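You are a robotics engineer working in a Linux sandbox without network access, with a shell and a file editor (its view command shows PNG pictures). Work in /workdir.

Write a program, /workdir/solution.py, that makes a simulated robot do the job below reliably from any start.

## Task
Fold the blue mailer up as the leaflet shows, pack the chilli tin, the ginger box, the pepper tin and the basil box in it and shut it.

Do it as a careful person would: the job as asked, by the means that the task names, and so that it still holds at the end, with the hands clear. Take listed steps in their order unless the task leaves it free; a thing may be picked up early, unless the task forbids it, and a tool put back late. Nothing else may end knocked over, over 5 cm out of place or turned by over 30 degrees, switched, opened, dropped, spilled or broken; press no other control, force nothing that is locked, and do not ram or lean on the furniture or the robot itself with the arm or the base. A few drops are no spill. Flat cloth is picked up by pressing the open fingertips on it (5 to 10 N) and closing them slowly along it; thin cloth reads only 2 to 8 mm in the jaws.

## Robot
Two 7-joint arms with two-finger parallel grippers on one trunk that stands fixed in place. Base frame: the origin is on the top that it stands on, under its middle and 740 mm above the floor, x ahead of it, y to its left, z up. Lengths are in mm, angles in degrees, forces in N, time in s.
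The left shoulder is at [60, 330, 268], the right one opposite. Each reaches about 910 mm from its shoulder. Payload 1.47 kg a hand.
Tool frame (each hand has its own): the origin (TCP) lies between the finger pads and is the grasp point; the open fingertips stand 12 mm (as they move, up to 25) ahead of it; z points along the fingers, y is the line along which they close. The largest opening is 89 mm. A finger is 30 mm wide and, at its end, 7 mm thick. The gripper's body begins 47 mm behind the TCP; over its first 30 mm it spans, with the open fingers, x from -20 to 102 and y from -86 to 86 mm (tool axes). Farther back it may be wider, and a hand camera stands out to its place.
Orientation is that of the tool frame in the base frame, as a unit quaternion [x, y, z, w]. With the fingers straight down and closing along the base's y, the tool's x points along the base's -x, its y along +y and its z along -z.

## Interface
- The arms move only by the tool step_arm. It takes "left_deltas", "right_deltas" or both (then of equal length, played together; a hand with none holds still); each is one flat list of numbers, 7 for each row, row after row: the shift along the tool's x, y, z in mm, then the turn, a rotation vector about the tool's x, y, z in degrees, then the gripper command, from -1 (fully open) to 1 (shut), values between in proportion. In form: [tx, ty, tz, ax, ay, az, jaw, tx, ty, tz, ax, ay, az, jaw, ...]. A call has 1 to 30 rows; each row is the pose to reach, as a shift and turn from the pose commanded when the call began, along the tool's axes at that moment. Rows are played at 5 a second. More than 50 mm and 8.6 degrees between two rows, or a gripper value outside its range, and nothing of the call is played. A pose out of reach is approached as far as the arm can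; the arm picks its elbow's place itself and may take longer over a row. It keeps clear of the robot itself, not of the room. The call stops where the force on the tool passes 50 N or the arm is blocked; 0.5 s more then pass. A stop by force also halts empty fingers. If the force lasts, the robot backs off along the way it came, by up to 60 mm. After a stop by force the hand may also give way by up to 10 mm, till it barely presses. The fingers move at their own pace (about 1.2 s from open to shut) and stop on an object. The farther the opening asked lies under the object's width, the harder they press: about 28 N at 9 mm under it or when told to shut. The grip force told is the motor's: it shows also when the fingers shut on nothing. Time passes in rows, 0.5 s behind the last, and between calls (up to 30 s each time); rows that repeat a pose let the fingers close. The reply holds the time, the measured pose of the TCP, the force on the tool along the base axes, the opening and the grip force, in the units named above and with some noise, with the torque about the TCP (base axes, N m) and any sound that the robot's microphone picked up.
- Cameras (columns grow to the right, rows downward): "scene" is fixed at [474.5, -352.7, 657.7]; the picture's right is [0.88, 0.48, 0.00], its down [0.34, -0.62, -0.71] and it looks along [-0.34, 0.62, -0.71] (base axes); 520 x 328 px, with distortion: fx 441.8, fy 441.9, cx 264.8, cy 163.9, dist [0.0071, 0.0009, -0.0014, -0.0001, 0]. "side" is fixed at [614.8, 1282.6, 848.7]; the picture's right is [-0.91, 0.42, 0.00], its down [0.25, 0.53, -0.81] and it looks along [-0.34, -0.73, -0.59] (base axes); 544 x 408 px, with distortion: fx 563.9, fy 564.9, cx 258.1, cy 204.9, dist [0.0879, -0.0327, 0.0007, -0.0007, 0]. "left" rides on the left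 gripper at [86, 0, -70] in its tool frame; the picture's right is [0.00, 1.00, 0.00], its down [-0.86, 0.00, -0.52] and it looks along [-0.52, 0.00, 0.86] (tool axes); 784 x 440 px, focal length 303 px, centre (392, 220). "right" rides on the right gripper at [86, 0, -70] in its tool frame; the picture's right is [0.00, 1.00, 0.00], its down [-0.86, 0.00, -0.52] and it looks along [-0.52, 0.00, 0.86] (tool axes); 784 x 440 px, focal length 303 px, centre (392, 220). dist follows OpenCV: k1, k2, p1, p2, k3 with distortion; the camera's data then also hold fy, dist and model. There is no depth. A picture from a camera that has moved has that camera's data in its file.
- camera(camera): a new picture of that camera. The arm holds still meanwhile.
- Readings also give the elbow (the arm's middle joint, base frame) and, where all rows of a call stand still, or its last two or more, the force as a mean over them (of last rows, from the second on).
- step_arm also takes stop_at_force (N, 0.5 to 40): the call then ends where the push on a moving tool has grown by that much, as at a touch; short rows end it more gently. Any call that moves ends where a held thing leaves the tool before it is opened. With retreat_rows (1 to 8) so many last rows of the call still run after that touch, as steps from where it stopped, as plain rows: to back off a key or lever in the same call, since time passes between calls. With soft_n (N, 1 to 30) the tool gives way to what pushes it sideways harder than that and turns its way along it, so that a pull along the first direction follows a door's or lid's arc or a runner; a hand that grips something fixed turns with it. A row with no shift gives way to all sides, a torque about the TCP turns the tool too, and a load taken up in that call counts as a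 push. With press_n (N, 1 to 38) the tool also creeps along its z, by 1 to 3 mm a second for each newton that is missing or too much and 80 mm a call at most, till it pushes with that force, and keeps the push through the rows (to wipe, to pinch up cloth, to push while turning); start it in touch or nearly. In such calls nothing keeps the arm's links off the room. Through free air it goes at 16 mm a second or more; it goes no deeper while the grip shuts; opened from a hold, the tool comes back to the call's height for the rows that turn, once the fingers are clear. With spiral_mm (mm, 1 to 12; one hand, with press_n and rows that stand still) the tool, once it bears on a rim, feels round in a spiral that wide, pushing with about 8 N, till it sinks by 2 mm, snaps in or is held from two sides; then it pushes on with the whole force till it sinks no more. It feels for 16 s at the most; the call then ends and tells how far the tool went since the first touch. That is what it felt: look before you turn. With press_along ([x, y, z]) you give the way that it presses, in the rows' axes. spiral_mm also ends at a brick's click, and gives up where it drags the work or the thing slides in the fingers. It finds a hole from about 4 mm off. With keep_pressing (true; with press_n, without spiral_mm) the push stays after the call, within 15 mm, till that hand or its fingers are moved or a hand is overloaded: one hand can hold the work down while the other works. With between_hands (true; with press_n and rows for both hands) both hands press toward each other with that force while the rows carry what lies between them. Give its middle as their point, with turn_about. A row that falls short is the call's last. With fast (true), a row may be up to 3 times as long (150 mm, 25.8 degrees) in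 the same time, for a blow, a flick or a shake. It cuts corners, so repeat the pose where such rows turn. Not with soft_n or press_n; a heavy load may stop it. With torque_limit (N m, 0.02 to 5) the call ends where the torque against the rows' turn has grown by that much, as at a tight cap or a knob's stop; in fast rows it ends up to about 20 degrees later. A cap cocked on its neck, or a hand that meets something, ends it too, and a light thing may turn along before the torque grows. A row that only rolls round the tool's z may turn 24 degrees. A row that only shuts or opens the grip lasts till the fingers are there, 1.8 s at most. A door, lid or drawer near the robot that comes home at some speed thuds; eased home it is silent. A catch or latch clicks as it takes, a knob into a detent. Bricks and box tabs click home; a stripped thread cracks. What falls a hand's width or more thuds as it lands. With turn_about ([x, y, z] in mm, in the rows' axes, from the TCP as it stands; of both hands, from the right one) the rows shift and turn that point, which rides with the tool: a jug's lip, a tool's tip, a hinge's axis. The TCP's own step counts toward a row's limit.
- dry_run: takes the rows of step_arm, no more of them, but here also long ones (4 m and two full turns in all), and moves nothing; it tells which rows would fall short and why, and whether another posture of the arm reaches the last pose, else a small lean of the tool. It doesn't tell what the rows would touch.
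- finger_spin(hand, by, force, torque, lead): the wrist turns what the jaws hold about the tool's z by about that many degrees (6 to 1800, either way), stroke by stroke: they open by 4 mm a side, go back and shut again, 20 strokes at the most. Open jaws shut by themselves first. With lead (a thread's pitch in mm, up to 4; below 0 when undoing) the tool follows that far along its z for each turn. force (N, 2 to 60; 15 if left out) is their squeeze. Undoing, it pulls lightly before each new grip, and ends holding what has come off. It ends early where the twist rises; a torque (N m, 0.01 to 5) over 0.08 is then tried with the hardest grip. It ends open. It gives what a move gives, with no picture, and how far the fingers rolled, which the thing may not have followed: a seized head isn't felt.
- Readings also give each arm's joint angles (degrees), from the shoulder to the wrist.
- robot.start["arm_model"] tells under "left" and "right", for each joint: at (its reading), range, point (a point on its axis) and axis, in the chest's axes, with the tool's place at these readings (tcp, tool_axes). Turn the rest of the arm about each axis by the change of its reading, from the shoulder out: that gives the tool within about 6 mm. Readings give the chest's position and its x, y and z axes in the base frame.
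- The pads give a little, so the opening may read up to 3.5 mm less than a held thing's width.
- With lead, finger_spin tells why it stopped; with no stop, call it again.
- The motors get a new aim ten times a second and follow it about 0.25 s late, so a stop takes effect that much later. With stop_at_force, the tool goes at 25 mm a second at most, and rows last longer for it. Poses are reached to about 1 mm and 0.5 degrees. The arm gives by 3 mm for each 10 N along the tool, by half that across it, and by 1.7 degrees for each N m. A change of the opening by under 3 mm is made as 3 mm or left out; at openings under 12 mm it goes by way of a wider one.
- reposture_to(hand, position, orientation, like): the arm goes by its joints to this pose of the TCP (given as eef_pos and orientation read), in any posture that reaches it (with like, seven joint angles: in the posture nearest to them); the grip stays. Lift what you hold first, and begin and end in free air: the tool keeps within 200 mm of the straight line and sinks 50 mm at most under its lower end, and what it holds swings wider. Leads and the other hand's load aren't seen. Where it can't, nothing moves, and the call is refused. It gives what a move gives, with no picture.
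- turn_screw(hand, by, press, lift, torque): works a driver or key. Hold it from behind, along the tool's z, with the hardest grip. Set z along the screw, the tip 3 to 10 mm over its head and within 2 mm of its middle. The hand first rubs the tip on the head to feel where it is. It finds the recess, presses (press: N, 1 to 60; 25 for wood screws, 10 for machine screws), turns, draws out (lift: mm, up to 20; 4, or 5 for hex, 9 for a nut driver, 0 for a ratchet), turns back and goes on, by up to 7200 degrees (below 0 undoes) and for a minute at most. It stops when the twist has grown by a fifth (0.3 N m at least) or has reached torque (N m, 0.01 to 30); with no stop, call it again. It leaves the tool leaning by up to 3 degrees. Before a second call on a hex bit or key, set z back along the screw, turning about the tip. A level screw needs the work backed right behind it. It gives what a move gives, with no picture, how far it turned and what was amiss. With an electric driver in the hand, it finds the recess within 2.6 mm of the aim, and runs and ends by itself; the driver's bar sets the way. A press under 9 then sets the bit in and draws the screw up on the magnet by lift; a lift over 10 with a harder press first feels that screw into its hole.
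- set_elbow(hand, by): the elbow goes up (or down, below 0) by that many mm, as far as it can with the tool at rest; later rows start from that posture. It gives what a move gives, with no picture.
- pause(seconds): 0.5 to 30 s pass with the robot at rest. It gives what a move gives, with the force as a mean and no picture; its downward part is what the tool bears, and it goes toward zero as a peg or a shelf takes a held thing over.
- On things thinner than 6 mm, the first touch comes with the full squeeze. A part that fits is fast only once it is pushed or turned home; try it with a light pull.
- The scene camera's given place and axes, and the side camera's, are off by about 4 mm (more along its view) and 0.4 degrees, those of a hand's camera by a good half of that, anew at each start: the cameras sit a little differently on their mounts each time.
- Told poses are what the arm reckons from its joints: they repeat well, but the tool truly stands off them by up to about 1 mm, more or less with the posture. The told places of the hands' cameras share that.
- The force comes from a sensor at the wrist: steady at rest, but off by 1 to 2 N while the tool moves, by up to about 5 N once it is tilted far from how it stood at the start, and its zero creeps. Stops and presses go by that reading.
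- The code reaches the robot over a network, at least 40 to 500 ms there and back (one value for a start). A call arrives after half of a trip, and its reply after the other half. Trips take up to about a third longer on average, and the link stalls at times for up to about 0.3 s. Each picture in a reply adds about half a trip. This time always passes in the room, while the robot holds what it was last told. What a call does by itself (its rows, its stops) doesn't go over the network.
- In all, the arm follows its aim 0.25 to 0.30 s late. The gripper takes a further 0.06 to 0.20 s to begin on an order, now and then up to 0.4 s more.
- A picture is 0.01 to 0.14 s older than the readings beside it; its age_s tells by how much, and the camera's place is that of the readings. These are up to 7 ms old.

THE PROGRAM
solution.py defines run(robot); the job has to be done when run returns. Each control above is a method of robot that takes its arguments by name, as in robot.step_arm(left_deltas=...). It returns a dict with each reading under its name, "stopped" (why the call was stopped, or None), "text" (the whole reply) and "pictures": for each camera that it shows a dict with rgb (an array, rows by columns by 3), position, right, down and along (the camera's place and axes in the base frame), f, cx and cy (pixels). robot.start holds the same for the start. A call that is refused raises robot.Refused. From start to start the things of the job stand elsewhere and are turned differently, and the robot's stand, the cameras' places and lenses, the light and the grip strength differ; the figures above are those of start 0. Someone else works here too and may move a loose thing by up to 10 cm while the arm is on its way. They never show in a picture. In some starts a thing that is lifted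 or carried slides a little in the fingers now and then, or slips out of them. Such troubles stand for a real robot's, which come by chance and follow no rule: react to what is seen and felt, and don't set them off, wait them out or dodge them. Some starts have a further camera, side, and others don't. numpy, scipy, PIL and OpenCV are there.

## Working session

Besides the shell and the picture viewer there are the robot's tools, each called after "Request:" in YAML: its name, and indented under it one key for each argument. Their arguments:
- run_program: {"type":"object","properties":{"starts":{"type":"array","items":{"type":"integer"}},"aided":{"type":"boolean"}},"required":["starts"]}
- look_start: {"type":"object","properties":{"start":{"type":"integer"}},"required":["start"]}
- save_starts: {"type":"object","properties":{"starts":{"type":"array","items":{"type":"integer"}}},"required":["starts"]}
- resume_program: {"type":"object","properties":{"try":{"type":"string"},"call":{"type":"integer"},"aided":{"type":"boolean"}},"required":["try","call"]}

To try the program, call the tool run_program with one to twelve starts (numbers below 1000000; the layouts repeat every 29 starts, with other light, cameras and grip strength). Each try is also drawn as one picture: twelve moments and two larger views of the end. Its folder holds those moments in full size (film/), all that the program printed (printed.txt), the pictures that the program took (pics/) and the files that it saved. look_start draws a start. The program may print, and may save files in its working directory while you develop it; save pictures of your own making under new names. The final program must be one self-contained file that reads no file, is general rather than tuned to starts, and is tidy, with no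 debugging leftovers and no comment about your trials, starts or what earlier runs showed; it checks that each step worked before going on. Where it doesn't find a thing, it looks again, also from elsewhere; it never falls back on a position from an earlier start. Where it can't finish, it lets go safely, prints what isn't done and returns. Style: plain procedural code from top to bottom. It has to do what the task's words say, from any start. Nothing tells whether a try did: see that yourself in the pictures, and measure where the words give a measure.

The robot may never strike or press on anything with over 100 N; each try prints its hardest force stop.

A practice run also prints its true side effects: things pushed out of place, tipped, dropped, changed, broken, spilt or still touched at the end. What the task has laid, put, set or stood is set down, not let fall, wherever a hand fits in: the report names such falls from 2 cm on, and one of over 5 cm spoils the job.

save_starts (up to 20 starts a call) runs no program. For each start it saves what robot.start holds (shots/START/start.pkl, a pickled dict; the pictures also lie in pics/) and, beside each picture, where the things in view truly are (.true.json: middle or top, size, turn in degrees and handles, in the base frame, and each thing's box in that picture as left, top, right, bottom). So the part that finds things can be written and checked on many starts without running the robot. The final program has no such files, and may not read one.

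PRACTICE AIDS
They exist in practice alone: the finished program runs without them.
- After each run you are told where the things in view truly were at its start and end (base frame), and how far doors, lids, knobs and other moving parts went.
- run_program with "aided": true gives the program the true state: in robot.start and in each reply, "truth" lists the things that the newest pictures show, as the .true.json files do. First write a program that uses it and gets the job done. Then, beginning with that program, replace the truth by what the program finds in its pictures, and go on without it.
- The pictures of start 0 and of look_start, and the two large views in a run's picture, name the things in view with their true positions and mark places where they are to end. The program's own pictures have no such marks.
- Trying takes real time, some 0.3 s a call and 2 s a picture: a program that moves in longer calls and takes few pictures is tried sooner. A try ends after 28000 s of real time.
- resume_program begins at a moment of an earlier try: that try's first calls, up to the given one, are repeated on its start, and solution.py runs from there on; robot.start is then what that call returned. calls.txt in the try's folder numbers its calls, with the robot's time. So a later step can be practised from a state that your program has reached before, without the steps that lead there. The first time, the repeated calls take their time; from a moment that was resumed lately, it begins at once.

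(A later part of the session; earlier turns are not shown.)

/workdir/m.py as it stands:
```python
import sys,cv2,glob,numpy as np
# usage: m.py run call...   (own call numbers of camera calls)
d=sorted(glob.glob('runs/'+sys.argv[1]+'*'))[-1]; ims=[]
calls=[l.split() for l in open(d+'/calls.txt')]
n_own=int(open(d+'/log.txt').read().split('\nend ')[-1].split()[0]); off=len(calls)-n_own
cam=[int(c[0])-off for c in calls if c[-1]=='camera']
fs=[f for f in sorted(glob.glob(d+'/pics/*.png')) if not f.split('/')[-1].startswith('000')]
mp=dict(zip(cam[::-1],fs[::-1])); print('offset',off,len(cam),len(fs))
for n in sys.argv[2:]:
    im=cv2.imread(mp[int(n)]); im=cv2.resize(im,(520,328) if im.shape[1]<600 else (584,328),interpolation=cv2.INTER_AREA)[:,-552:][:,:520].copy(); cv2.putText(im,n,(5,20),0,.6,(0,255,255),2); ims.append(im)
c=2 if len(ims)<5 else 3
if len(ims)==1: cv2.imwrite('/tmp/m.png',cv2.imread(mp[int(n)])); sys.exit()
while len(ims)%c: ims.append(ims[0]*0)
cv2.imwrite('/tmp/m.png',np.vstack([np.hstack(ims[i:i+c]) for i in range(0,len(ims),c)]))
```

```bash
cd /workdir && cat dev/vis.py
```

```text
# ---------------------------------------------------------------- pictures

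BLUE, WARM = 0.25, -0.25


def prepared(name, shot):
    """A picture made ready for measuring. Its tone is high on blue card and low on wood and cut edges."""
    rgb, f, centre = np.ascontiguousarray(shot['rgb']), shot['f'], np.array([shot['cx'], shot['cy']]) - 0.5
    if shot.get('dist') is not None:
        lens, plain = (np.array([[f, 0, centre[0]], [0, fy, centre[1]], [0, 0, 1]]) for fy in (shot['fy'], f))
        rgb = cv2.undistort(rgb, lens, np.array(shot['dist'], float), None, plain)
    rgb = cv2.GaussianBlur(np.float32(rgb), (0, 0), 0.6) + 3
    arms = [arm_room(hand, [measured(hand)])[0][0] for hand in HANDS]
    balls = np.vstack([(arm[:8] if hand == name else arm) + [0, 0, 0, 4] for hand, arm in zip(HANDS, arms)]
                      + [POLE_BALLS, S['columns']['left'][:5], S['columns']['right'][5:]])
    return dict(name=name, rgb=rgb, tone=np.log(rgb[..., 2] / rgb[..., 0]), f=f, centre=centre, balls=balls,
                eye=np.array(shot['position'], float), axes=np.array([shot['right'], shot['down'], shot['along']], float))


def pictures(names):
    return [prepared(name, S['robot'].camera(camera=name)['pictures'][name]) for name in names if name in S['mounts']]


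def project(view, points, mount=None):
    """Where points of the base frame lie in a picture, allowing for the shift and turn of the camera on its mount."""
    mount = S['mounts'][view['name']] if mount is None else mount
    local = (points - view['eye']) @ (cv2.Rodrigues(np.radians(mount[3:]))[0] @ view['axes']).T - mount[:3]
    return np.where(local[..., 2:] > 20, view['f'] * local[..., :2] / np.maximum(local[..., 2:], 20) + view['centre'], -999.0)


def sample(image, pixels):
    """An image's values at an array of pixels (rows by columns by 2); NaN outside it."""
    return cv2.remap(image, np.float32(pixels), None, cv2.INTER_LINEAR, borderValue=(np.nan,) * 3)


def tone_at(view, pixels):
    return sample(view['tone'], pixels) - S['casts'][view['name']]


def behind_robot(view, points):
    rays, centres = points - view['eye'], view['balls'][:, :3] - view['eye']
    length = np.linalg.norm(rays, axis=-1, keepdims=True)
    ahead = rays / length @ centres.T
    nearest = np.clip(ahead, 0, length)
    return (np.sum(centres ** 2, 1) - 2 * nearest * ahead + nearest ** 2 < view['balls'][:, 3] ** 2).any(-1)


# ---------------------------------------------------------------- finding the mailer

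def blank_edges():
    """Points along the panels' outlines: their panel's number, place, outward way and whether the card is cut there."""
    found = []
    for k, (name, (parent, _, _, outline)) in enumerate(PANELS.items()):
        joined = [np.float32(panel[3]) for other, panel in PANELS.items() if other == parent or panel[0] == name]
        for a, b in zip(np.array(outline), np.roll(outline, -1, 0)):
            out, count = unit([b[1] - a[1], a[0] - b[0]]), int(np.linalg.norm(b - a) / 6)
            for point in np.linspace(a, b, count + 2)[1:-1]:
                cut = all(cv2.pointPolygonTest(other, tuple(point + out), False) < 0 for other in joined)
                found.append([k, *point, 1.5, *out, 0, cut])
    found = np.array(found)
    return found[:, 0].astype(int), found[:, 1:4], found[:, 4:7], found[:, 7] > 0


EDGE_PANEL, EDGE_POINT, EDGE_OUT, EDGE_CUT = blank_edges()
PANEL_AT = np.full((640, 640), -1, np.int8)
for _k, _panel in enumerate(PANELS.values()):
    cv2.fillPoly(PANEL_AT, [np.int32(np.round(_panel[3])) + 320], _k)


def world_frames(place, angles):
    """The axes and shifts (arrays) that carry each flat panel to its place in the base frame."""
    frames = panel_frames(angles)
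    return turn(UP, place[2]) @ np.array([frames[name][0] for name in PANELS]), to_world(place, [frames[name][1] for name in PANELS])


def carried(frames, panels, points):
    return np.einsum('nij,nj->ni', frames[0][panels], points) + frames[1][panels]


def card_along(eye, frames, points):
    """How far behind each point (before it, below 0) the line of sight through it first meets card."""
    axes, shifts = frames
    start, rays = np.einsum('pij,pi->pj', axes, eye - shifts)[:, None], unit(points - eye) @ axes
    far = (1.5 - start[..., 2]) / np.where(abs(rays[..., 2]) < 1e-6, 1e-6, rays[..., 2])
    cell = np.clip(np.round(start + far[..., None] * rays) + 320, 0, 639).astype(int)
    hit = (PANEL_AT[cell[..., 1], cell[..., 0]] == np.arange(len(axes))[:, None]) & (far > 0)
    return np.where(hit, far, 9999).min(0) - np.linalg.norm(points - eye, axis=1)


def edges_in(view, frames):
    """The edge points where a picture should pass from blue to brown: their numbers, flat places, pixels and outward ways."""
    axes = frames[0][EDGE_PANEL]
    sight = unit(np.einsum('nij,ni->nj', axes, view['eye'] - carried(frames, EDGE_PANEL, EDGE_POINT)))
    facing, side = sight[:, 2:], np.sum(sight * EDGE_OUT, 1, keepdims=True)
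    face = np.sign(facing) * UP
    outward = unit(EDGE_OUT * abs(facing) - face * side)
    flat = EDGE_POINT + 1.5 * np.where(EDGE_CUT[:, None], face, outward)
    points, beside, beyond, inside, rim = (carried(frames, EDGE_PANEL, flat + by) for by in (
        0, np.cross(EDGE_OUT, UP), 4.5 * outward, -4 * outward, EDGE_OUT - 3 * face))
    pixels = project(view, points)
    normals = unit(project(view, beside) - pixels) @ [[0, 1], [-1, 0]]
    normals *= np.sign(np.sum(normals * (project(view, beyond) - pixels), 1, keepdims=True))
    depth = card_along(view['eye'], frames, np.vstack([points, beyond, inside, rim])).reshape(4, -1)
    strip = EDGE_CUT & (depth[3] > 0) & (3 * side[:, 0] * view['f'] > 2 * np.linalg.norm(points - view['eye'], axis=1))
    within = ((pixels > 4) & (pixels < np.array(view['tone'].shape[::-1]) - 5)).all(1)
    shown = within & (depth[0] > -1) & (depth[2] < 999) & ((depth[1] > 999) | strip) & ~behind_robot(view, points)
    shown &= EDGE_CUT | (abs(facing[:, 0]) > 0.15)
    return np.flatnonzero(shown), flat[shown], pixels[shown], normals[shown]


def edge_offsets(view, pixels, normals, reach):
    """How many pixels outward of each given one the nearest end of blue lies; NaN where there is none."""
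    if not len(pixels):
        return np.zeros(0)
    ts = np.arange(-reach - 3, reach + 4.0)
    line, along = pixels[:, None] + ts[:, None] * normals[:, None], (normals @ [[0, 1], [-1, 0]])[:, None]
    rgb = sum(sample(view['rgb'], line + k * along) for k in (-3, -1.5, 0, 1.5, 3)) / 5
    tone = np.log(rgb[..., 2] / rgb[..., 0]) - S['casts'][view['name']]
    windows = np.lib.stride_tricks.sliding_window_view(tone, 6, 1)
    blue, brown = windows[..., :3].max(-1), windows[..., 3:].min(-1)
    level = (blue + brown) / 2
    ends = (blue > BLUE) & (brown < 0.05) & (blue - brown > 0.4) & (windows[..., 2] >= level) & (windows[..., 3] < level)
    offsets = np.where(ends, ts[2:-3] + (windows[..., 2] - level) / np.maximum(windows[..., 2] - windows[..., 3], 1e-6), 999)
    nearest = offsets[np.arange(len(pixels)), abs(offsets).argmin(1)]
    return np.where(nearest < 999, nearest, np.nan)


def fit(views, place, angles, slack, reaches=(16, 10, 6, 4, 3), calibrate=()):
    """Fit the mailer's place, and the angles named in slack (degrees of leeway), to the edges in some pictures.

    The mounts of the cameras in calibrate are fitted as well. Returns place, angles and the place's uncertainty in mm.
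    """
    def unpack(x):
        mounts = dict(zip(calibrate, x[3 + len(slack):].reshape(-1, 6)))
        return x[:3], dict(angles, **dict(zip(slack, x[3:]))), mounts

    def pixels_at(x, found):
        where, folds, mounts = unpack(x)
        frames = world_frames(where, folds)
        return np.concatenate([np.sum(project(view, carried(frames, EDGE_PANEL[ks], flat), mounts.get(view['name'])) * normals, 1)
                               for view, (ks, flat, _, normals) in zip(views, found)])

    x = np.r_[place, [angles.get(name, 0.0) for name in slack], np.ravel([S['mounts'][name] for name in calibrate])]
    prior = np.r_[x[:3 + len(slack)], np.zeros(6 * len(calibrate))]
    stiffness = np.r_[30, 30, 15, list(slack.values()), [2, 2, 3, 0.22, 0.22, 0.22] * len(calibrate)] ** -2.0
    for reach in reaches:
        where, folds, mounts = unpack(x)
        S['mounts'].update(mounts)
        found = [edges_in(view, world_frames(where, folds)) for view in views]
        offsets = np.concatenate([edge_offsets(view, edges[2], edges[3], reach) for view, edges in zip(views, found)])
        now = pixels_at(x, found)
        slopes = np.stack([(pixels_at(x + 0.05 * way, found) - now) / 0.05 for way in np.eye(len(x))], 1)
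        slopes, offsets, step = slopes[np.isfinite(offsets)], offsets[np.isfinite(offsets)], 0 * x
        for scale in (reach, reach / 2, reach / 4, reach / 4):
            weights = 0.1 / (1 + ((offsets - slopes @ step) / scale) ** 2)
            normal = slopes.T * weights @ slopes + np.diag(stiffness)
            step = np.linalg.solve(normal, slopes.T * weights @ offsets + stiffness * (prior - x))
        x = x + step
    where, folds, mounts = unpack(x)
    S['mounts'].update(mounts)
    return where, folds, np.sqrt(np.diag(np.linalg.inv(normal))[:3] @ [1, 1, 4])


def agreement(views, place, angles, panels=PANELS):
    """How many of some panels' edge points the pictures should show, and how many of them they do."""
    frames, wanted = world_frames(place, angles), np.isin(list(PANELS), list(panels))[EDGE_PANEL]
    offsets = []
    for view in views:
        ks, _, pixels, normals = edges_in(view, frames)
        offsets += list(edge_offsets(view, pixels[wanted[ks]], normals[wanted[ks]], 3))
    return len(offsets), np.sum(np.abs(offsets) < 2.5)


def blueness(view, points):
    """1 where a picture shows blue at a point, -1 where it shows wood and about 0 where it can't tell."""
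    tone = tone_at(view, project(view, points))
    return np.where(np.isnan(tone), 0, np.where(tone > BLUE, 1, np.where(tone < WARM, -1, -0.15)))


def mailer_points(angles, panels=PANELS):
    frames = panel_frames(angles)
    return np.vstack([GRIDS[name] @ frames[name][0].T + frames[name][1] for name in panels])


def search(views, middle, spread):
    """The place, within spread of middle, where the mailer as it is folded now covers most blue and least wood."""
    points, random = mailer_points(S['angles'])[::2], np.random.default_rng(0)

    def scores(places):
        c, s = cos(places[:, 2:]), sin(places[:, 2:])
        world = np.dstack([places[:, :1] + c * points[:, 0] - s * points[:, 1], places[:, 1:2] + s * points[:, 0] + c * points[:, 1],
                           0 * c + points[:, 2]])
        return sum(blueness(view, world).mean(1) for view in views)

    places = middle + random.uniform(-1, 1, (6000, 3)) * spread
    for count, size in ((120, 30), (120, 20), (60, 12), (30, 7), (10, 4), (5, 2)):
        places = places[np.argsort(-scores(places))[:count]]
        tries = places[:, None] + random.normal(0, 1, (count, 16, 3)) * [size, size, size / 2.5] * (np.arange(16) > 0)[:, None]
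        places = tries[np.arange(count), scores(tries.reshape(-1, 3)).reshape(count, 16).argmax(1)]
    return places[scores(places).argmax()]
```

```bash
cd /workdir && cat dev/ops.py
```

```text
def mailer_balls():
    frames = panel_frames(S['angles'])
    points = np.vstack([GRIDS[name] @ frames[name][0].T + frames[name][1] for name in PANELS])
    return np.c_[to_world(S['place'], points), np.full(len(points), 8.0)]


def path_room(hand, poses, things=None):
    """The room that a hand's arm has on its way through poses, beside the other arm and some more things."""
    balls, room = arm_room(hand, poses)
    other = arm_room(OTHER[hand], [S['aim'][OTHER[hand]]])[0]
    return min(gap(balls, other).min(), room.min() + 20, 99 if things is None else gap(balls[:, :-4], things).min())


def route(hand, start, end):
    """The lowest way round the shoulder from over one pose to over another: its spare room and its stops."""
    wanted = min(20, path_room(hand, [start]) - 3, max(-20, path_room(hand, [end]) - 3))
    mailer, best = mailer_balls(), None
    for _, height, aside, out in sorted((height + 4 * abs(aside) + out + 100 * bool(aside or out), height, aside, out)
                                        for height in (80, 125, 170, 230, 295) for aside in (0, 20, -20, 45, -45) for out in (0, 90)):
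        above, over = (at_height(pose, max(height, pose[0][2])) for pose in (start, end))
        away = np.array([out, aside, 0, 0, 0, 0])
        stops = [above] + [from_polar(hand, polar(hand, pose) + away, end[2]) for pose in (above, over) if away.any()] + [over]
        room = path_room(hand, [p for first, last in zip(stops, stops[1:]) for p in arc(hand, first, last, 40)], mailer) - wanted
        if best is None or room > best[0] + 3:
            best = room, stops
        if best[0] >= -3:
            break
    return best


def swing(hand, pose):
    """Go to a raised pose by the joints, which brings the elbow straight up again. Tells whether it went."""
    try:
        S['reply'] = S['robot'].reposture_to(hand=hand, position=pose[0].tolist(), like=posture(hand, *pose[:2])[2].tolist(),
                                             orientation=Rotation.from_matrix(pose[1]).as_quat().tolist())
    except S['robot'].Refused as refusal:
        print('   refused', refusal)  # DEV
        return False
    S['aim'][hand] = (measured(hand) if S['reply']['stopped'] else pose)[:2] + S['aim'][hand][2:]
    return not S['reply']['stopped']


def hurry(hand, poses):
    stopped = move(hand, poses, 140, 25, fast=True) if poses else None
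    if stopped and 'held thing' in stopped and not S['hold'][hand]:
        stopped = move(hand, poses, 140, 25, fast=True)
    if stopped:
        raise Failed('the %s arm was stopped on its way: %s' % (hand, stopped))


def travel(hand, pose):
    """Take a hand over everything to a pose of the base frame; the other hand makes way unless it holds something."""
    resync(hand)
    start = S['aim'][hand]
    room, stops = route(hand, start, pose)
    if not S['hold'][OTHER[hand]] and (room < -3 or path_room(hand, [pose]) < 10):
        park(OTHER[hand])
        room, stops = route(hand, start, pose)
    if room < -3 or len(stops) > 2: print('   route', round(room), [p[0] for p in stops])  # DEV
    up = between(start, stops[0], 90, 8) + stops[:1] if stops[0][0][2] > start[0][2] + 1 else []
    change = abs(polar(hand, pose) - polar(hand, start))
    if abs(S['reply'][hand + '_joint angles'][2]) + change[1] / 2 + change[5] / 4 > 30:
        hurry(hand, up[:-1])
        up = []
        while len(stops) > 1 and swing(hand, stops[1]):
            stops = stops[1:]
    across = [p for first, last in zip(stops, stops[1:]) for p in arc(hand, first, last, 80)]
    hurry(hand, up + across + across[-1:] + between(stops[-1], pose, 60, 8))


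def park(hand):
    """Take a hand up and out to its own side."""
    q, side = polar(hand, S['aim'][hand]), 1 if hand == 'left' else -1
    hold, S['hold'][OTHER[hand]] = S['hold'][OTHER[hand]], 'waiting'
    if side * q[1] < 0:
        travel(hand, from_polar(hand, [360, side * 5, 170 - S['shoulder'][hand][2], 0, 0, np.clip(q[5], -130, 130)], S['aim'][hand][2]))
    S['hold'][OTHER[hand]] = hold


def rise(hand, height):
    resync(hand)
    hurry(hand, between(S['aim'][hand], at_height(S['aim'][hand], height), 90, 8))


# ---------------------------------------------------------------- two hands at the mailer

def best_plan(place, jobs, holds, workers=HANDS):
    """How to do some jobs under one hold, as (room, worker, hold, strokes).

    Each job is a list of strokes that would do it; holds are the poses in which the other hand could hold the mailer.
    """
    strokes = [stroke for job in jobs for stroke in job]
    samples = [placed(place, stroke[k]) for stroke in strokes for k in np.linspace(0, len(stroke) - 1, 6).round().astype(int)]
    best = None
    for worker in workers:
        balls, room = arm_room(worker, samples)
        roll = posture(worker, *(np.array([pose[k] for pose in samples]) for k in (0, 1)))[2][:, 6].reshape(-1, 6)
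        room = room - 200 * np.repeat(abs(np.diff(roll)).max(1) > 180, 6)
        held, held_room = arm_room(OTHER[worker], [placed(place, pose) for pose in holds])
        rooms = np.broadcast_arrays(gap(balls[:, None], held[None]), room[:, None], held_room[None])
        cost = np.exp(-np.clip(rooms, -300, 300) / 12).reshape(3, len(strokes), 6, len(holds)).max(2).sum(0)
        costs = np.split(cost, np.cumsum([len(job) for job in jobs])[:-1])
        k = np.argmin(sum(c.min(0) for c in costs))
        room = -12 * np.log(max(c[:, k].min() for c in costs))
        if best is None or room > best[0]:
            best = room, worker, holds[k], [job[c[:, k].argmin()] for job, c in zip(jobs, costs)]
    return best


def reach(hand, pose):
    """Bring a hand down to a pose of the mailer's frame from straight above."""
    travel(hand, placed(S['place'], pose))


def follow(hand, poses, mm=8, degrees=4, **options):
    return move(hand, [placed(S['place'], pose) for pose in poses], mm, degrees, **options)


def here(hand):
    """The measured pose of a hand in the mailer's frame."""
    tcp, axes, _ = measured(hand)
    return to_mailer(S['place'], tcp), turn(UP, -S['place'][2]) @ axes, S['aim'][hand][2]


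def aimed(hand):
    """The commanded pose of a hand in the mailer's frame."""
    tcp, axes, jaw = S['aim'][hand]
    return to_mailer(S['place'], tcp), turn(UP, -S['place'][2]) @ axes, jaw


def dwell(seconds=4):
    """Let a crease set."""
    S['reply'] = S['robot'].pause(seconds=seconds)


def press_down(hand, pose, newtons=22, **options):
    """Pin the card to the table with the fingertips."""
    reach(hand, shifted(pose, 25 * UP))
    resync(hand)
    follow(hand, [shifted(pose, 3 * UP)], 8)
    move(hand, [S['aim'][hand]] * 5, press_n=newtons, press_along=(-S['aim'][hand][1][2]).tolist(), **options)
    S['hold'][hand] = 'press'


def spread(grip, jaw):
    """A grip on the front wall, opened outward: the inner finger stays near the wall's foot."""
    return shifted(grip, [0, min(0, 8 - jaw / 2), tip_length(jaw) - tip_length(0)], jaw)


def pinch(hand, grip):
    """Take the front wall; the outer finger sets it upright."""
    wide = 24 + 62.5 * cos(S['angles']['front'] - 6)
    reach(hand, shifted(spread(grip, wide), 62 * UP))
    resync(hand)
    set_jaw(hand, wide)
    follow(hand, [spread(grip, wide)] + [spread(grip, jaw) for jaw in steps(wide, 0, 9)], 15)
    for _ in range(4):
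        if measured(hand)[2] > 4.5:
            move(hand, [S['aim'][hand]] * 3)
    S['hold'][hand] = 'pinch'


def set_jaw(hand, jaw):
    """Open or shut empty fingers and wait for them."""
    for _ in range(3):
        if abs(measured(hand)[2] - jaw) > 3:
            move(hand, [shifted(S['aim'][hand], 0, jaw)])


def let_go(hand):
    if S['hold'][hand] == 'press':
        move_free(hand, shifted(S['aim'][hand], 22 * UP), 12)
    elif S['hold'][hand] == 'pinch':
        grip = aimed(hand)
        follow(hand, [spread(grip, jaw) for jaw in (16, 30, 45, 60, 72, 72)], 15)
        set_jaw(hand, 72)
    S['hold'][hand] = None


def floor_holds(us, vs, cameras=(0, 90, 180, 270)):
    return [fingers([u, v, 3], camera) for u in us for v in vs for camera in cameras]


def front_grips(us=(-72, -40, 40, 72), z=14):
    return [fingers([u, -61.5, z], camera) for u in us for camera in (0, 180)]


def raising(crease, way, length, camera, angles, below=18):
    """Poses in which the fingers' narrow side carries the free edge of a panel round its crease."""
    way, poses = np.array([way[0], way[1], 0.0]), []
    for angle, radius in np.broadcast(angles, length):
        along, out = way * cos(angle) + UP * sin(angle), way * sin(angle) - UP * cos(angle)
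        point = np.array([crease[0], crease[1], 1.5]) + 1.5 * out + radius * along - below * (UP if angle < 90 else along)
        poses.append(touching([point[0], point[1], max(point[2], 1)], -way, camera))
    return poses


def lift_edge(hand, edge, way, newtons, last):
    """Get a flat panel off the table: push on its cut edge, carry it up by friction and let the crease set a little."""
    way = np.array([way[0], way[1], 0.0])
    beside = shifted(edge, 6 * way)
    reach(hand, shifted(beside, 20 * UP))
    resync(hand)
    set_jaw(hand, 0)
    follow(hand, [shifted(beside, z * UP) for z in np.r_[14, 8, 4, steps(2, -7, 1.5)]], stop_at_force=3)
    start = shifted(aimed(hand), -3 * way)
    follow(hand, [start] * 6 + [shifted(start, 62.5 * (way * (cos(a) - 1) + UP * sin(a))) for a in steps(0, last, last / 18)],
           press_n=newtons, press_along=(-edge[1].T @ way).tolist())
    look('bite', (hand,))  # DEV
    dwell(1.5)
    follow(hand, [shifted(aimed(hand), (62.5 * (1 - cos(last)) + 0.7 * newtons + 8) * way)], 12)
    resync(hand)
    look('rel', (hand,))  # DEV
    return [at_height(beside, aimed(hand)[0][2]), beside]


def front_lift():
    angles = np.r_[0, steps(18, 112, 6)]
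    strokes = [raising((u, -61.5), (0, -1), np.interp(angles, [0, 18, 78], [62.5, 58.5, 62.5]), camera, angles)
               for u in (-25, 25) for camera in (90, 270)]
    return [strokes], floor_holds((-45, 0, 45), (44,))


def back_crease(grips):
    strokes = [[shifted(grip, [0, 123 * (1 - cos(a)), 123 * sin(a)], 0.0) for a in steps(0, 72, 6)] for grip in grips]
    return [strokes], floor_holds((-80, -40, 0, 40, 80), (103,), (0, 90, 180))


def back_fold(last=147):
    strokes = [raising((u, 61.5), (0, 1), 239, camera, steps(22, last, 6), 30) for u in (-50, 0, 50) for camera in (90, 270)]
    return [strokes], floor_holds((214,), (0,), (0,)) + floor_holds((-214,), (0,), (180,))


def ear_strokes(s, end, last=156):
    """end is -1 for the front ear and 1 for the back one, where the hand leans out from under the lid."""
    strokes = []
    for camera in [90 - 90 * s] + ([270 + 45 * s, 270] if end < 0 else []):
        stroke, axes = [], turn(UP, camera)
        for angle in steps(0, last, 8):
            along, out = np.array([s * cos(angle), -end * sin(angle), 0]), np.array([s * sin(angle), end * cos(angle), 0])
            lean = (s * np.interp(angle, [65, 115], [30, 0]), -np.interp(angle, [20, 90, 146], [0, 10, 18])) if end > 0 else (0, 0)
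            corner = axes @ ([15, 12, 0] * np.tanh((4 * out + along * (angle < 20)) @ axes))
            stroke.append(fingers([s * 100, end * 62.5 + 1, 22] + 41 * along + 1.5 * out + corner, camera, 0.0, lean))
        lead = [[s * 35, 32, 0], [0, 25, 0]] if end > 0 else [[0, -14, 0]]
        strokes.append([shifted(stroke[0], by) for by in lead] + stroke)
    return strokes


def strip_strokes(s):
    """The shut fingers raise the side strip and lay its end over."""
    strokes = []
    for camera in (0, 180):
        stroke = []
        for angle in np.r_[0, steps(6, 96, 5)]:
            stroke += raising((s * 103.2, -10), (s, 0), np.interp(angle, [0, 6, 30, 70], [130.8, 127, 120, 122]), camera, [angle],
                              np.interp(angle, [25, 70], [11, 22]))
        strokes.append(stroke + [fingers([s * (115 - 44 * sin(a)), -10, 70 + 38 * cos(a)], camera) for a in steps(24, 84, 12)])
    return strokes


def roll_strokes(s):
    """The inner finger rolls the raised strip in over the ears, the outer one keeps the outer wall upright."""
    tips = [(u, u + 48, z) for u, z in ((190, 88), (150, 90), (110, 98), (90, 98), (76, 90), (69, 76), (68, 62), (63, 56),
                                        (58, 52), (58, 46))] + [(62, 106, 41), (66, 106, 37), (71, 106, 33), (76, 106, 30)]
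    return [[fingers([s * (inner + outer) / 2, -14, z], 270, outer - inner) for inner, outer, z in tips]]


def brace_strokes(s):
    """The rear fingertip draws a back ear down, and so the back wall up, till the front fingertip is on the front ear."""
    points = [[s * 102, 45 + radius * cos(angle + 40), 0.9 + radius * sin(angle + 40)]
              for angle, radius in ((70, 80), (70, 71), (70, 68), (71, 66.5), (75, 66.5), (80, 66.5), (85, 66.5), (88, 66.5))]
    return [[fingers(point, camera, 20, (0, -2)) for point in points] for camera in (0, 180)]


def flap_grips(us=(-64, 64)):
    return [fingers([u, 64, 193], camera) for u in us for camera in (0, 180)]


def wing_strokes(s, last=146):
    strokes = []
    for camera in (270 + 40 * s, 270 + 85 * s):
        stroke, axes = [], turn(UP, camera)
        for angle in steps(0, last, 8):
            along, out = np.array([s * cos(angle), -sin(angle), 0]), np.array([s * sin(angle), cos(angle), 0])
            lean = s * np.interp(angle, [60, 120], [16, 4]), -np.interp(angle, [20, 90, 140], [0, 10, 18])
            corner = axes @ ([15, 10, 0] * np.tanh((4 * out + along * (angle < 20)) @ axes))
            stroke.append(fingers([s * 92, 63, 132] + 41 * along + 1.5 * out + corner, camera, 0.0, lean))
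        strokes.append([shifted(stroke[0], by) for by in ([s * 20, 25, 0], [0, 18, 0])] + stroke)
    return strokes


def tipped(grip, angle):
    """A grip on the upright flap, tipped forward about its crease."""
    fold, crease = turn([1, 0, 0], angle), np.array([0, 64, 184.5])
    return crease + fold @ (grip[0] - crease), fold @ grip[1], grip[2]


def flap_strokes(last=126):
    """The ends of the shut fingers lead the flap's edge down round its crease."""
    points = [on_panel(dict(S['angles'], flap=angle), 'flap', 0, 300.5 - 15 * (angle > 90), 0) - [0, 15 * (angle > 90), 0]
              for angle in steps(S['angles']['flap'], last, 6)]
    return [[fingers(point + [u, 0, 0], camera) for point in points] for u in (-15, 15) for camera in (90, 270)]


def rim_press(s, u=108, v=-5, lean=0):
    """Shut fingertips on top of a side wall, clear of the lid."""
    return fingers([s * u, v, 66 - (u - 97) * sin(lean)], 90 - 90 * s, 0.0, (s * lean, 0))


def astride(u, camera, lid, flap, lean=0, slack=0):
    """Open fingers astride the flap's crease: the front fingertip on the flap, the rear one on the lid."""
    angles, across = dict(back=89, lid=lid, flap=flap), np.array([0, cos(lean), sin(lean)])
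    front, normal = on_panel(angles, 'flap', u, 286, 0), panel_frames(angles)['lid'][0][:, 2]
    jaw = (on_panel(angles, 'lid', u, 200, 0) - front) @ normal / (across @ normal) + slack
    return fingers(front + across * jaw / 2, camera, jaw, (0, -lean))


def shut_strokes(flap=107):
    """Astride the crease, the fingers fold the flap under and lead it in behind the front wall."""
    first = S['angles']['back'] + S['angles']['lid'] - 89
    states = [(first, angle, 0, 14) for angle in steps(S['angles']['flap'] - 10, flap, 8)]
    states += [(lid, flap, max(0, lid - 46), np.interp(lid, [first, 10], [14, 0])) for lid in steps(first, 67, 4)]
    strokes = []
    for camera in (0, 180):
        stroke = [astride(0, camera, *state) for state in states]
        strokes.append(stroke + [fingers([0, -62 + stroke[-1][2] / 2, 70], camera, stroke[-1][2])])
    return strokes


def spice_grip(length):
    """The grip across a spice's length, in a frame under its middle; the hand leans away from the lid."""
    return fingers([0, -6, 11], 270, length, (0, -9))


def slot(u, v, length, tilt=0):
    """That grip at a place on the mailer's floor, tilted about the spice's right end to clear the left wall."""
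    tcp, axes, jaw = spice_grip(length)
    tip, end = turn([0, 1, 0], tilt), np.array([length / 2, 0, 0])
    return tip @ (tcp - end) + end + [u, v, 3], tip @ axes, jaw


def side_fold(s):
    return [ear_strokes(s, 1), ear_strokes(s, -1), strip_strokes(s)], front_grips((-72 * s, -40 * s))
```

```bash
cd /workdir && cat dev/dbg.py dev/h.py; for m in m5 m6 m7 m8 m9 m10; do echo "#### $m"; cat dev/$m.py; done
```

```text
# ---------------------------------------------------------------- dev only
import contextlib, traceback, pickle, time
np.set_printoptions(precision=1, suppress=True, linewidth=220)
TN = {'front wall': 'front', 'back wall': 'back', 'lid': 'lid', 'tuck flap': 'flap'}
for _d in ('left', 'right'):
    TN.update({_d + ' front ear': _d + ' front ear', _d + ' back ear': _d + ' back ear', _d + ' lid wing': _d + ' wing',
               _d + ' outer wall': _d + ' outer', _d + ' wall top': _d + ' top', _d + ' inner wall': _d + ' inner'})
DBG = {'T': {}, 'v': 1, 'n': 0}
def short(n): return ''.join(w[0] for w in n.split()) if ' ' in n else n
class Spy:
    def __init__(self, robot): self.r = robot; self.start = robot.start; self.Refused = robot.Refused
    def __getattr__(self, name):
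        def call(**kw):
            DBG['n'] += 1
            r = getattr(self.r, name)(**kw)
            t = r.get('truth') or []
            if isinstance(t, dict): t = t.get('things', [])
            if name == 'camera':
                for a in t: DBG['T'][a['name']] = a
            snd = [l for l in r.get('text', '').splitlines() if any(w in l for w in ('sound', 'heard', 'click', 'thud'))]
            if name not in ('camera', 'dry_run') and (DBG['v'] > 1 or snd or (r['stopped'] and 'as was asked' not in r['stopped'] and 'held thing' not in r['stopped'])):
                for h in HANDS:
                    if h + '_deltas' in kw or kw.get('hand') == h:
                        R = Rotation.from_quat(r[h + '_orientation']).as_matrix(); pl = S.get('place', (0, 0, 0)); Y = turn(UP, pl[2])
                        print(f"  #{DBG['n']} t={r['time_s']:.0f} {h[0]} tip", to_mailer(pl, r[h + '_eef_pos'] + R[:, 2] * tip_length(r[h + '_opening'])), 'F', np.array(r[h + '_contact_force']) @ Y,
                              'oF', np.array(r[OTHER[h] + '_contact_force']) @ Y, 'op', r[h + '_opening'], r[h + '_grip_force'], (r['stopped'] or '').split(';')[0].replace('the force on the tool changed by as much as was asked', 'force'), snd or '')
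            if r['stopped'] and ('limit' in r['stopped'] or 'blocked' in r['stopped']): print('   !!', name, r['stopped'], r['left_joint angles'], r['right_joint angles'], r['left_eef_pos'], r['right_eef_pos'])
            return r
        return call
def look(tag='', cams=('scene',)):
    DBG['T'] = {}
    for c in cams: S['robot'].camera(camera=c)
    T = DBG['T']; m = T.get('blue mailer')
    A = {TN[n[12:]]: t['now'] for n, t in T.items() if 'now' in t}
    if m and 'back' not in A:
        e = [to_mailer((m['centre'][0], m['centre'][1], m['yaw']), t['centre']) for n, t in T.items() if n.endswith('back ear') and t['now'] > 60]
        if e: e = np.mean(e, 0); A['back'] = np.degrees(np.arctan2(e[2] - m['centre'][2], e[1] - 61.5)) - 44
    S.setdefault('angles', {}).update(A)
    print(f"## {DBG['n']} t={S['reply']['time_s']:.0f}", tag, m and (m['centre'], m['yaw'], m['tilt']), ' '.join(f'{short(n)}={A[n]:.0f}' for n in PANELS if abs(A.get(n, 0)) >= 2))
    return m
def see(tag='', cams=('scene',)):
    m = look(tag, cams)
    if m: S['place'] = np.array([m['centre'][0], m['centre'][1], m['yaw']])
def run(robot):
    with open('log.txt', 'w') as f, contextlib.redirect_stdout(f):
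        try:
            spy = Spy(robot)
            if 'arm_model' not in robot.start:
                spy.start = dict(spy.pause(seconds=0.5), arm_model={'left': {'point': [[60, 330, 0]]}, 'right': {'point': [[60, -330, 0]]}})
            begin(spy)
            main()
        except Exception: traceback.print_exc(file=f)
        print('end', DBG['n'], S['reply']['time_s'], S['reply']['left_joint angles'], S['reply']['right_joint angles'])

def pause(t):
    S['reply'] = S['robot'].pause(seconds=t)
def lf(h): return force(h) @ turn(UP, S['place'][2])
def variant():
    return int(np.argmin(abs(np.array([257.1,311.0,237.8,295.1,337.7,325.2])-S['aim']['right'][0][2])))
def carry_path(p0,goal):
    c=np.array([0,70,0.]); places=[]
    for t in np.linspace(0,1,int(max(abs(goal[2]-p0[2])/6,np.hypot(*(goal[:2]-p0[:2]))/20))+2):
        yaw=p0[2]+(goal[2]-p0[2])*t; m=to_world(p0,c)+(to_world(goal,c)-to_world(p0,c))*t**0.5
        places.append(np.r_[(m-turn(UP,yaw)@c)[:2],yaw])
    return places
def carry(h,g,goal):
    goal=np.array(goal,float); 
    move(h,[placed(p,g) for p in carry_path(S['place'],goal)],40,8); S['place']=goal; see('carried')
def need(name,lo,hi=999):
    if not lo<=S['angles'].get(name,0)<=hi:
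        see('recheck',('scene','side','left','right'))
        if not lo<=S['angles'].get(name,0)<=hi: raise Failed(name)
def ears(h,s,be,fe):
    n=SIDES[s]
    for st,e in ((be,' back ear'),(fe,' front ear')):
        reach(h,st[0]); follow(h,st,12,8); dwell(3); follow(h,st[:0:-2]+st[:1],30,8); rise(h,125); see('ear',(h,)); need(n+e,65)
def strip(h,s,sl):
    lead=lift_edge(h,sl[0],(s,0),10,46); follow(h,lead+sl[1:],15,8); dwell(2); look('laid',(h,))
    follow(h,[shifted(sl[-4],[0,0,25]),shifted(sl[-8],[s*25,0,10])],35); rise(h,170); see('strip',(h,)); need(SIDES[s]+' outer',30)
def roll(h,s):
    sr,=roll_strokes(s); reach(h,sr[0]); set_jaw(h,sr[0][2])
    follow(h,sr[:4],20); follow(h,sr[4:],6); look('roll',(h,)); follow(h,[shifted(sr[-1],-22*UP)],6); look('roll',(h,))
    for inner in (80,88,95):
        follow(h,[fingers([s*(105+inner)/2,-14,8],270,max(0,105-inner-9))]*4,3); look('squeeze',(h,))
    print(S['reply']['text'])
    move(h,[shifted(S['aim'][h],0,14)]*3); look('eased',(h,))
    move(h,[shifted(S['aim'][h],0,30)]*2); look('open',(h,)); need(SIDES[s]+' top',72)
def goto(x,y): return np.array([x,y,S['place'][2]+wrap(-90-S['place'][2])])
def pack(h):
    for name,u,v,tilt in (('ginger box',25,30,0),('basil box',25,-22,0),('chilli tin',-39,30,5),('pepper tin',-39,-22,5)):
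        see('next',('scene','side')); t=DBG['T'][name]; n=t['size'][0]
        g=max((shifted(placed((t['centre'][0],t['centre'][1],t['yaw']+a),spice_grip(n)),4*UP) for a in (0,180)),key=lambda p:-abs(polar(h,p)[5]-polar(h,placed(S['place'],slot(u,v,n)))[5]))
        travel(h,shifted(g,25*UP,OPEN)); set_jaw(h,OPEN); resync(h); f0=force(h)
        move(h,[shifted(g,0,OPEN)]*2+[shifted(g,0,n-14)]*3,13); move(h,[shifted(g,30*UP,n-14)]*4); print('weight',force(h)-f0)
        p=shifted(slot(u,v,n,tilt),0,n-14); reach(h,shifted(p,70*UP)); resync(h); follow(h,[shifted(p,26*UP)],25); follow(h,[shifted(p,-UP)],5,stop_at_force=5); look('set',(h,))
        move(h,[shifted(S['aim'][h],0,n+4)]*2); move_free(h,shifted(S['aim'][h],14*UP),7)
        if name=='basil box':
            P=lambda u,v,z:fingers([u,v,z],270,0.0,(0,-9))
            follow(h,[P(0,-22,34)]); set_jaw(h,0)
            follow(h,[P(-32,-22,34),P(-32,-22,18),P(-22,-22,18)]+[P(u,-22,18) for u in (-14,-6,2,6,6)]+[P(-32,-22,18),P(-32,26,18),P(-22,26,18)]+[P(u,26,18) for u in (-14,-6,2,6,6,-5)],25); look('pushed',(h,))
        rise(h,170); look('out',(h,))
        for k,t in DBG['T'].items():
            if k.split()[-1] in('box','tin'): print('   ',k,to_mailer(S['place'],t['centre']),wrap(t['yaw']-S['place'][2]),t['tilt'])
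def rim(h,s):
    g=rim_press(s); reach(h,shifted(g,20*UP)); set_jaw(h,0); resync(h); follow(h,[shifted(g,8*UP),shifted(g,-8*UP)],3,stop_at_force=18); look('rim',(h,)); rise(h,125); see('rim',(h,))
def hold_flap(h,g):
    reach(h,shifted(g,62*UP,50)); set_jaw(h,50); resync(h); follow(h,[shifted(g,0,50)]+[g]*3,20); S['hold'][h]='flap'; see('pinched',(h,'scene'))
def drop_flap(h):
    set_jaw(h,45); S['hold'][h]=None; rise(h,290)
def wing(s,last):
    room,h,g,(st,)=best_plan(S['place'],[wing_strokes(s,last)],flap_grips((-64*s,)),[SIDES[s]]); print('wing',room)
    hold_flap(OTHER[h],g)
    reach(h,st[0]); set_jaw(h,0); follow(h,st[:10],12,8); look('half',(h,)); follow(h,st[10:],12,8); dwell(2); look('pushed',(h,'scene')); follow(h,st[:0:-2]+st[:1],30,8); see('wing',(h,'scene'))
def flap(h):
    g=aimed(h); follow(h,[tipped(g,a) for a in steps(0,50,6)],20,6.5); dwell(1.5); look('tilted',(h,'scene'))
    follow(h,[tipped(g,a) for a in steps(50,26,7)],20,8); set_jaw(h,40); S['hold'][h]=None; move_free(h,shifted(S['aim'][h],-65*S['aim'][h][1][:,2])); see('flap',(h,'scene'))
    st=max(flap_strokes(),key=lambda st:path_room(h,[placed(S['place'],p) for p in st]))
    reach(h,shifted(st[0],20*UP)); set_jaw(h,0); resync(h)
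    for a,b in ((0,4),(4,10),(10,99)): follow(h,st[a:b],8); look('down',(h,'scene'))
    dwell(1.5); follow(h,st[:4:-1]+[shifted(st[4],30*UP)],12); see('flap',(h,'scene'))
def shut(h):
    st=max(shut_strokes(),key=lambda st:path_room(h,[placed(S['place'],p) for p in st])); n=len(st)
    reach(h,shifted(st[0],20*UP)); set_jaw(h,st[0][2]); resync(h)
    for a,b in ((0,n-19),(n-19,n-12),(n-12,n-6),(n-6,n-3),(n-3,n-1),(n-1,n)):
        follow(h,st[a:b],8); look('shut',(h,'scene'))
    rise(h,150); see('up',(h,'scene')); c=heading(st[0][1][:,0])
    follow(h,[fingers([0,-42,125],c)]*2,30); set_jaw(h,0); follow(h,[fingers([0,-42,85],c),fingers([0,-42,58],c)],5,stop_at_force=9); look('pressed',(h,'scene')); dwell(3)
    rise(h,150); look('up',(h,'scene')); let_go(OTHER[h]); rise(OTHER[h],150); park(h); park(OTHER[h]); dwell(10); look('end',('scene','side'))
def rim_hold(h,s):
    press_down(h,rim_press(s,113,-22,14),20)
    for _ in range(2): move(h,[shifted(S['aim'][h],force(h)*[.45,.45,0])]*2)
    see('rimhold',(h,))
#### m5
def ears(h,s,be,fe):
    n=SIDES[s]
    for st,e in ((be,' back ear'),(fe,' front ear')):
        reach(h,st[0]); follow(h,st,12,8); dwell(3); follow(h,st[:0:-2]+st[:1],30,8); rise(h,125); see('ear',(h,)); need(n+e,65)
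def strip(h,s,sl):
    lead=lift_edge(h,sl[0],(s,0),10,46); follow(h,lead+sl[1:],15,8); dwell(2); look('laid',(h,))
    follow(h,[shifted(sl[-4],[0,0,25]),shifted(sl[-8],[s*25,0,10])],35); rise(h,170); see('strip',(h,)); need(SIDES[s]+' outer',30)
def roll(h,s):
    sr,=roll_strokes(s); reach(h,sr[0]); set_jaw(h,sr[0][2])
    for a,b in ((0,4),(4,9),(9,11),(11,13),(13,15),(15,17),(17,99)):
        follow(h,sr[a:b],8 if a else 20); look('roll',(h,))
    move(h,[S['aim'][h]]*6); look('squeezed',(h,'scene'))
def goto(x,y): return np.array([x,y,S['place'][2]+wrap(-90-S['place'][2])])
def main():
    V=variant(); print('variant',V); see('start')
    goal=np.array([320,0,270.])
    room,h,hold,(st,)=best_plan(S['place'],*front_lift()); press_down(OTHER[h],hold,32,keep_pressing=True)
    DBG['v']=2
    lead=lift_edge(h,st[0],(0,-1),*[(16,32),(16,40),(18,32),(14,36)][V]); follow(h,lead+st[1:],12,8); dwell(2); look('pushed')
    DBG['v']=1
    follow(h,[shifted(st[8],[0,-10,30])],25); let_go(OTHER[h])
    see('front'); need('front',45)
    places=carry_path(S['place'],goal)
    room,h,g=max(((min(arm_room(h,[placed(p,g) for p in places])[1].min(),best_plan(goal,*back_crease([g]),[h])[0]),h,g) for h in HANDS for g in front_grips()),key=lambda a:a[0])
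    print('carry',room,h,g[0]); o=OTHER[h]
    park(o); pinch(h,g); look('gripped'); carry(h,g,goal)
    room,_,hold,(st,)=best_plan(S['place'],*back_crease([aimed(h)]),[h])
    press_down(o,hold,20); follow(h,st,15); dwell(2); look('lifted'); let_go(o); park(o); follow(h,st[::-1],20); see('down')
    room,_,hold,(st,)=best_plan(S['place'],*back_fold(),[h]); press_down(o,hold,22)
    let_go(h); rise(h,125); see('let go')
    reach(h,shifted(st[0],[0,25,0])); follow(h,st,25); dwell(); look('back pushed')
    follow(h,st[::-2][:8],49); see('back'); need('back',65)
    let_go(o); rise(h,290); park(h)
    R,L='right','left'
    room,h,g,(be,fe,sl)=best_plan(goto(330,50),side_fold(1)[0],[fingers([-72,-61.5,14],180)],[R]); print('side',room)
    park(R); pinch(L,g); look('pinched'); carry(L,g,goto(330,50)); follow(L,[shifted(aimed(L),-2*UP)])
    ears(R,1,be,fe); strip(R,1,sl)
    g=fingers([72,-61.5,14],0); DBG['v']=2; pinch(R,g); let_go(L); rise(L,125); DBG['v']=1; see('handed'); carry(R,aimed(R),goto(330,-50))
    room,h,g,(be,fe,sl)=best_plan(S['place'],side_fold(-1)[0],[g],[L]); print('side',room)
    ears(L,-1,be,fe); park(L); carry(R,aimed(R),goto(330,50))
    room,h,g,(br,)=best_plan(S['place'],[brace_strokes(-1)],[g],[L]); print('brace',room,heading(br[0][1][:,0])); DBG['v']=2
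    set_jaw(L,88); reach(L,br[0]); resync(L); look('brace',(L,'scene'))
    for a,b in ((0,4),(4,7),(7,10),(10,99)):
        follow(L,br[a:b],3,3); look('brace',(L,))
    move(L,[S['aim'][L]]*6,press_n=[22,15,22,10][V],press_along=(-S['aim'][L][1][2]).tolist()); S['hold'][L]='press'; see('braced',(L,'scene',R)); need('back',84)
    let_go(R); rise(R,170); see('free',(R,)); roll(R,1); need('right inner',70); need('right top',60)
    S['hold'][R]='clamp'; set_jaw(L,88); let_go(L); rise(L,125); park(L); see('clamped'); carry(R,aimed(R),goto(330,-50))
    strip(L,-1,sl); roll(L,-1); set_jaw(L,40); set_jaw(R,40); rise(L,170); rise(R,170); S['hold'][R]=None; park(L); park(R); see('done',('scene','side'))
#### m6
def notch(s,camera,jaw=20,lean=2):
    out=[]
    for a,r in ((70,80),(70,71),(70,68),(71,66.5),(75,66.5),(80,66.5),(85,66.5),(88,66.5)):
        c=np.array([s*102,61.5+r*cos(a+40),1.5+r*sin(a+40)])
        out.append(fingers(c-(jaw/2+6.5)*np.array([0,cos(lean),sin(lean)]),camera,jaw,(0,-lean)))
    return out
def main():
    R,L='right','left'; see('start',(L,'scene',R)); S['hold'][R]='pinch'; S['aim'][R]=shifted(S['aim'][R],0,0.0); DBG['v']=2
    br=notch(-1,180)
    set_jaw(L,20); reach(L,br[0]); resync(L); look('brace',(L,))
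    for a,b in ((0,4),(4,6),(6,99)):
        follow(L,br[a:b],3,3); look('brace',(L,))
    for n in (10,22):
        move(L,[S['aim'][L]]*6,press_n=n,press_along=(-S['aim'][L][1][2]).tolist()); print(S['reply']['left_torque']); look('braced',(L,))
    S['hold'][L]='press'
    let_go(R); rise(R,170); see('free',(R,L)); roll(R,1); look('end',(L,))
    move(R,[shifted(S['aim'][R],0,0)]*2)
    S['hold'][R]='clamp'; let_go(L); rise(L,125); park(L); see('clamped',(R,'scene')); carry(R,aimed(R),goto(330,-50))
    room,h,g,(sl,)=best_plan(S['place'],[strip_strokes(-1)],[aimed(R)],[L]); print('side',room)
    strip(L,-1,sl); roll(L,-1); set_jaw(R,40); rise(L,170); rise(R,170); S['hold'][R]=None; look('top',(L,R)); park(L); park(R); see('done',('scene','side'))
#### m7
def main():
    R,L='right','left'; S['angles'].update({n+' '+k:a for n in HANDS for k,a in (('outer',90),('top',77),('inner',103),('front ear',90),('back ear',90))},front=84,back=86)
    see('start',('scene','side')); DBG['v']=2
    pack(L); wing(1,135); let_go(L); wing(-1,125); flap(L,95); shut(L)
#### m8
def main():
    R,L='right','left'; S['angles'].update({n+' '+k:a for n in HANDS for k,a in (('outer',90),('top',77),('inner',103),('front ear',90),('back ear',90))},front=84,back=86,lid=0,flap=0)
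    see('start',('scene','side')); DBG['v']=2
    rim(L,-1); rim(R,1); wing(1,146); drop_flap(L); wing(-1,146); rise(L,290); park(L); flap(R); shut(R)
#### m9
def main():
    R,L='right','left'; S['angles'].update({n+' '+k:a for n in HANDS for k,a in (('outer',90),('top',77),('inner',103),('front ear',90),('back ear',90))},front=84,back=86,lid=0,flap=0)
    see('start',('scene','side')); DBG['v']=2; S['hold'][R]='flap'; S['aim'][R]=shifted(S['aim'][R],0,0.0)
    room,h,g,(st,)=best_plan(S['place'],[wing_strokes(-1,153)],flap_grips((64,)),[L])
    reach(h,st[0]); set_jaw(h,0); follow(h,st,12,8); dwell(2); look('pushed',(h,)); follow(h,st[:0:-2]+st[:1],30,8); see('wing',(h,'scene'))
    rim_hold(L,-1); flap(R); shut(R)
#### m10
def lookouts(hand):
    """Poses high over the table from which a hand's camera looks all round, the nearest first."""
    way = np.sign(polar(hand, S['aim'][hand])[5] + 0.01)
    return [from_polar(hand, [300, -15 if hand == 'left' else 15, 335 - S['shoulder'][hand][2], 0, 0, way * roll], 0.0)
            for roll in (135, 45, -45, -135)]
def way_up(hand):
    start = S['aim'][hand]
    return between(start, at_height(start, 335), 60, 8) + arc(hand, at_height(start, 335), lookouts(hand)[0], 60)
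def main():
    shots=[]
    for hand in sorted(HANDS, key=lambda hand: -path_room(hand, way_up(hand))):
        print(hand,path_room(hand, way_up(hand)),polar(hand,S['aim'][hand]),S['reply'][hand+'_joint angles'])
        S['aim'][hand]=shifted(S['aim'][hand],0,0.0); rise(hand,335)
        if not swing(hand,lookouts(hand)[0]): hurry(hand, way_up(hand))
    for hand in HANDS:
        for pose in lookouts(hand):
            hurry(hand, arc(hand, S['aim'][hand], pose, 60)+[pose])
            r=S['robot'].camera(camera=hand); shots.append({k:v for k,v in r.items()})
    for c in ('scene','side'):
        if c in S['mounts']: r=S['robot'].camera(camera=c); shots.append(dict(r))
    pickle.dump(shots,open('shots.pkl','wb'))
```

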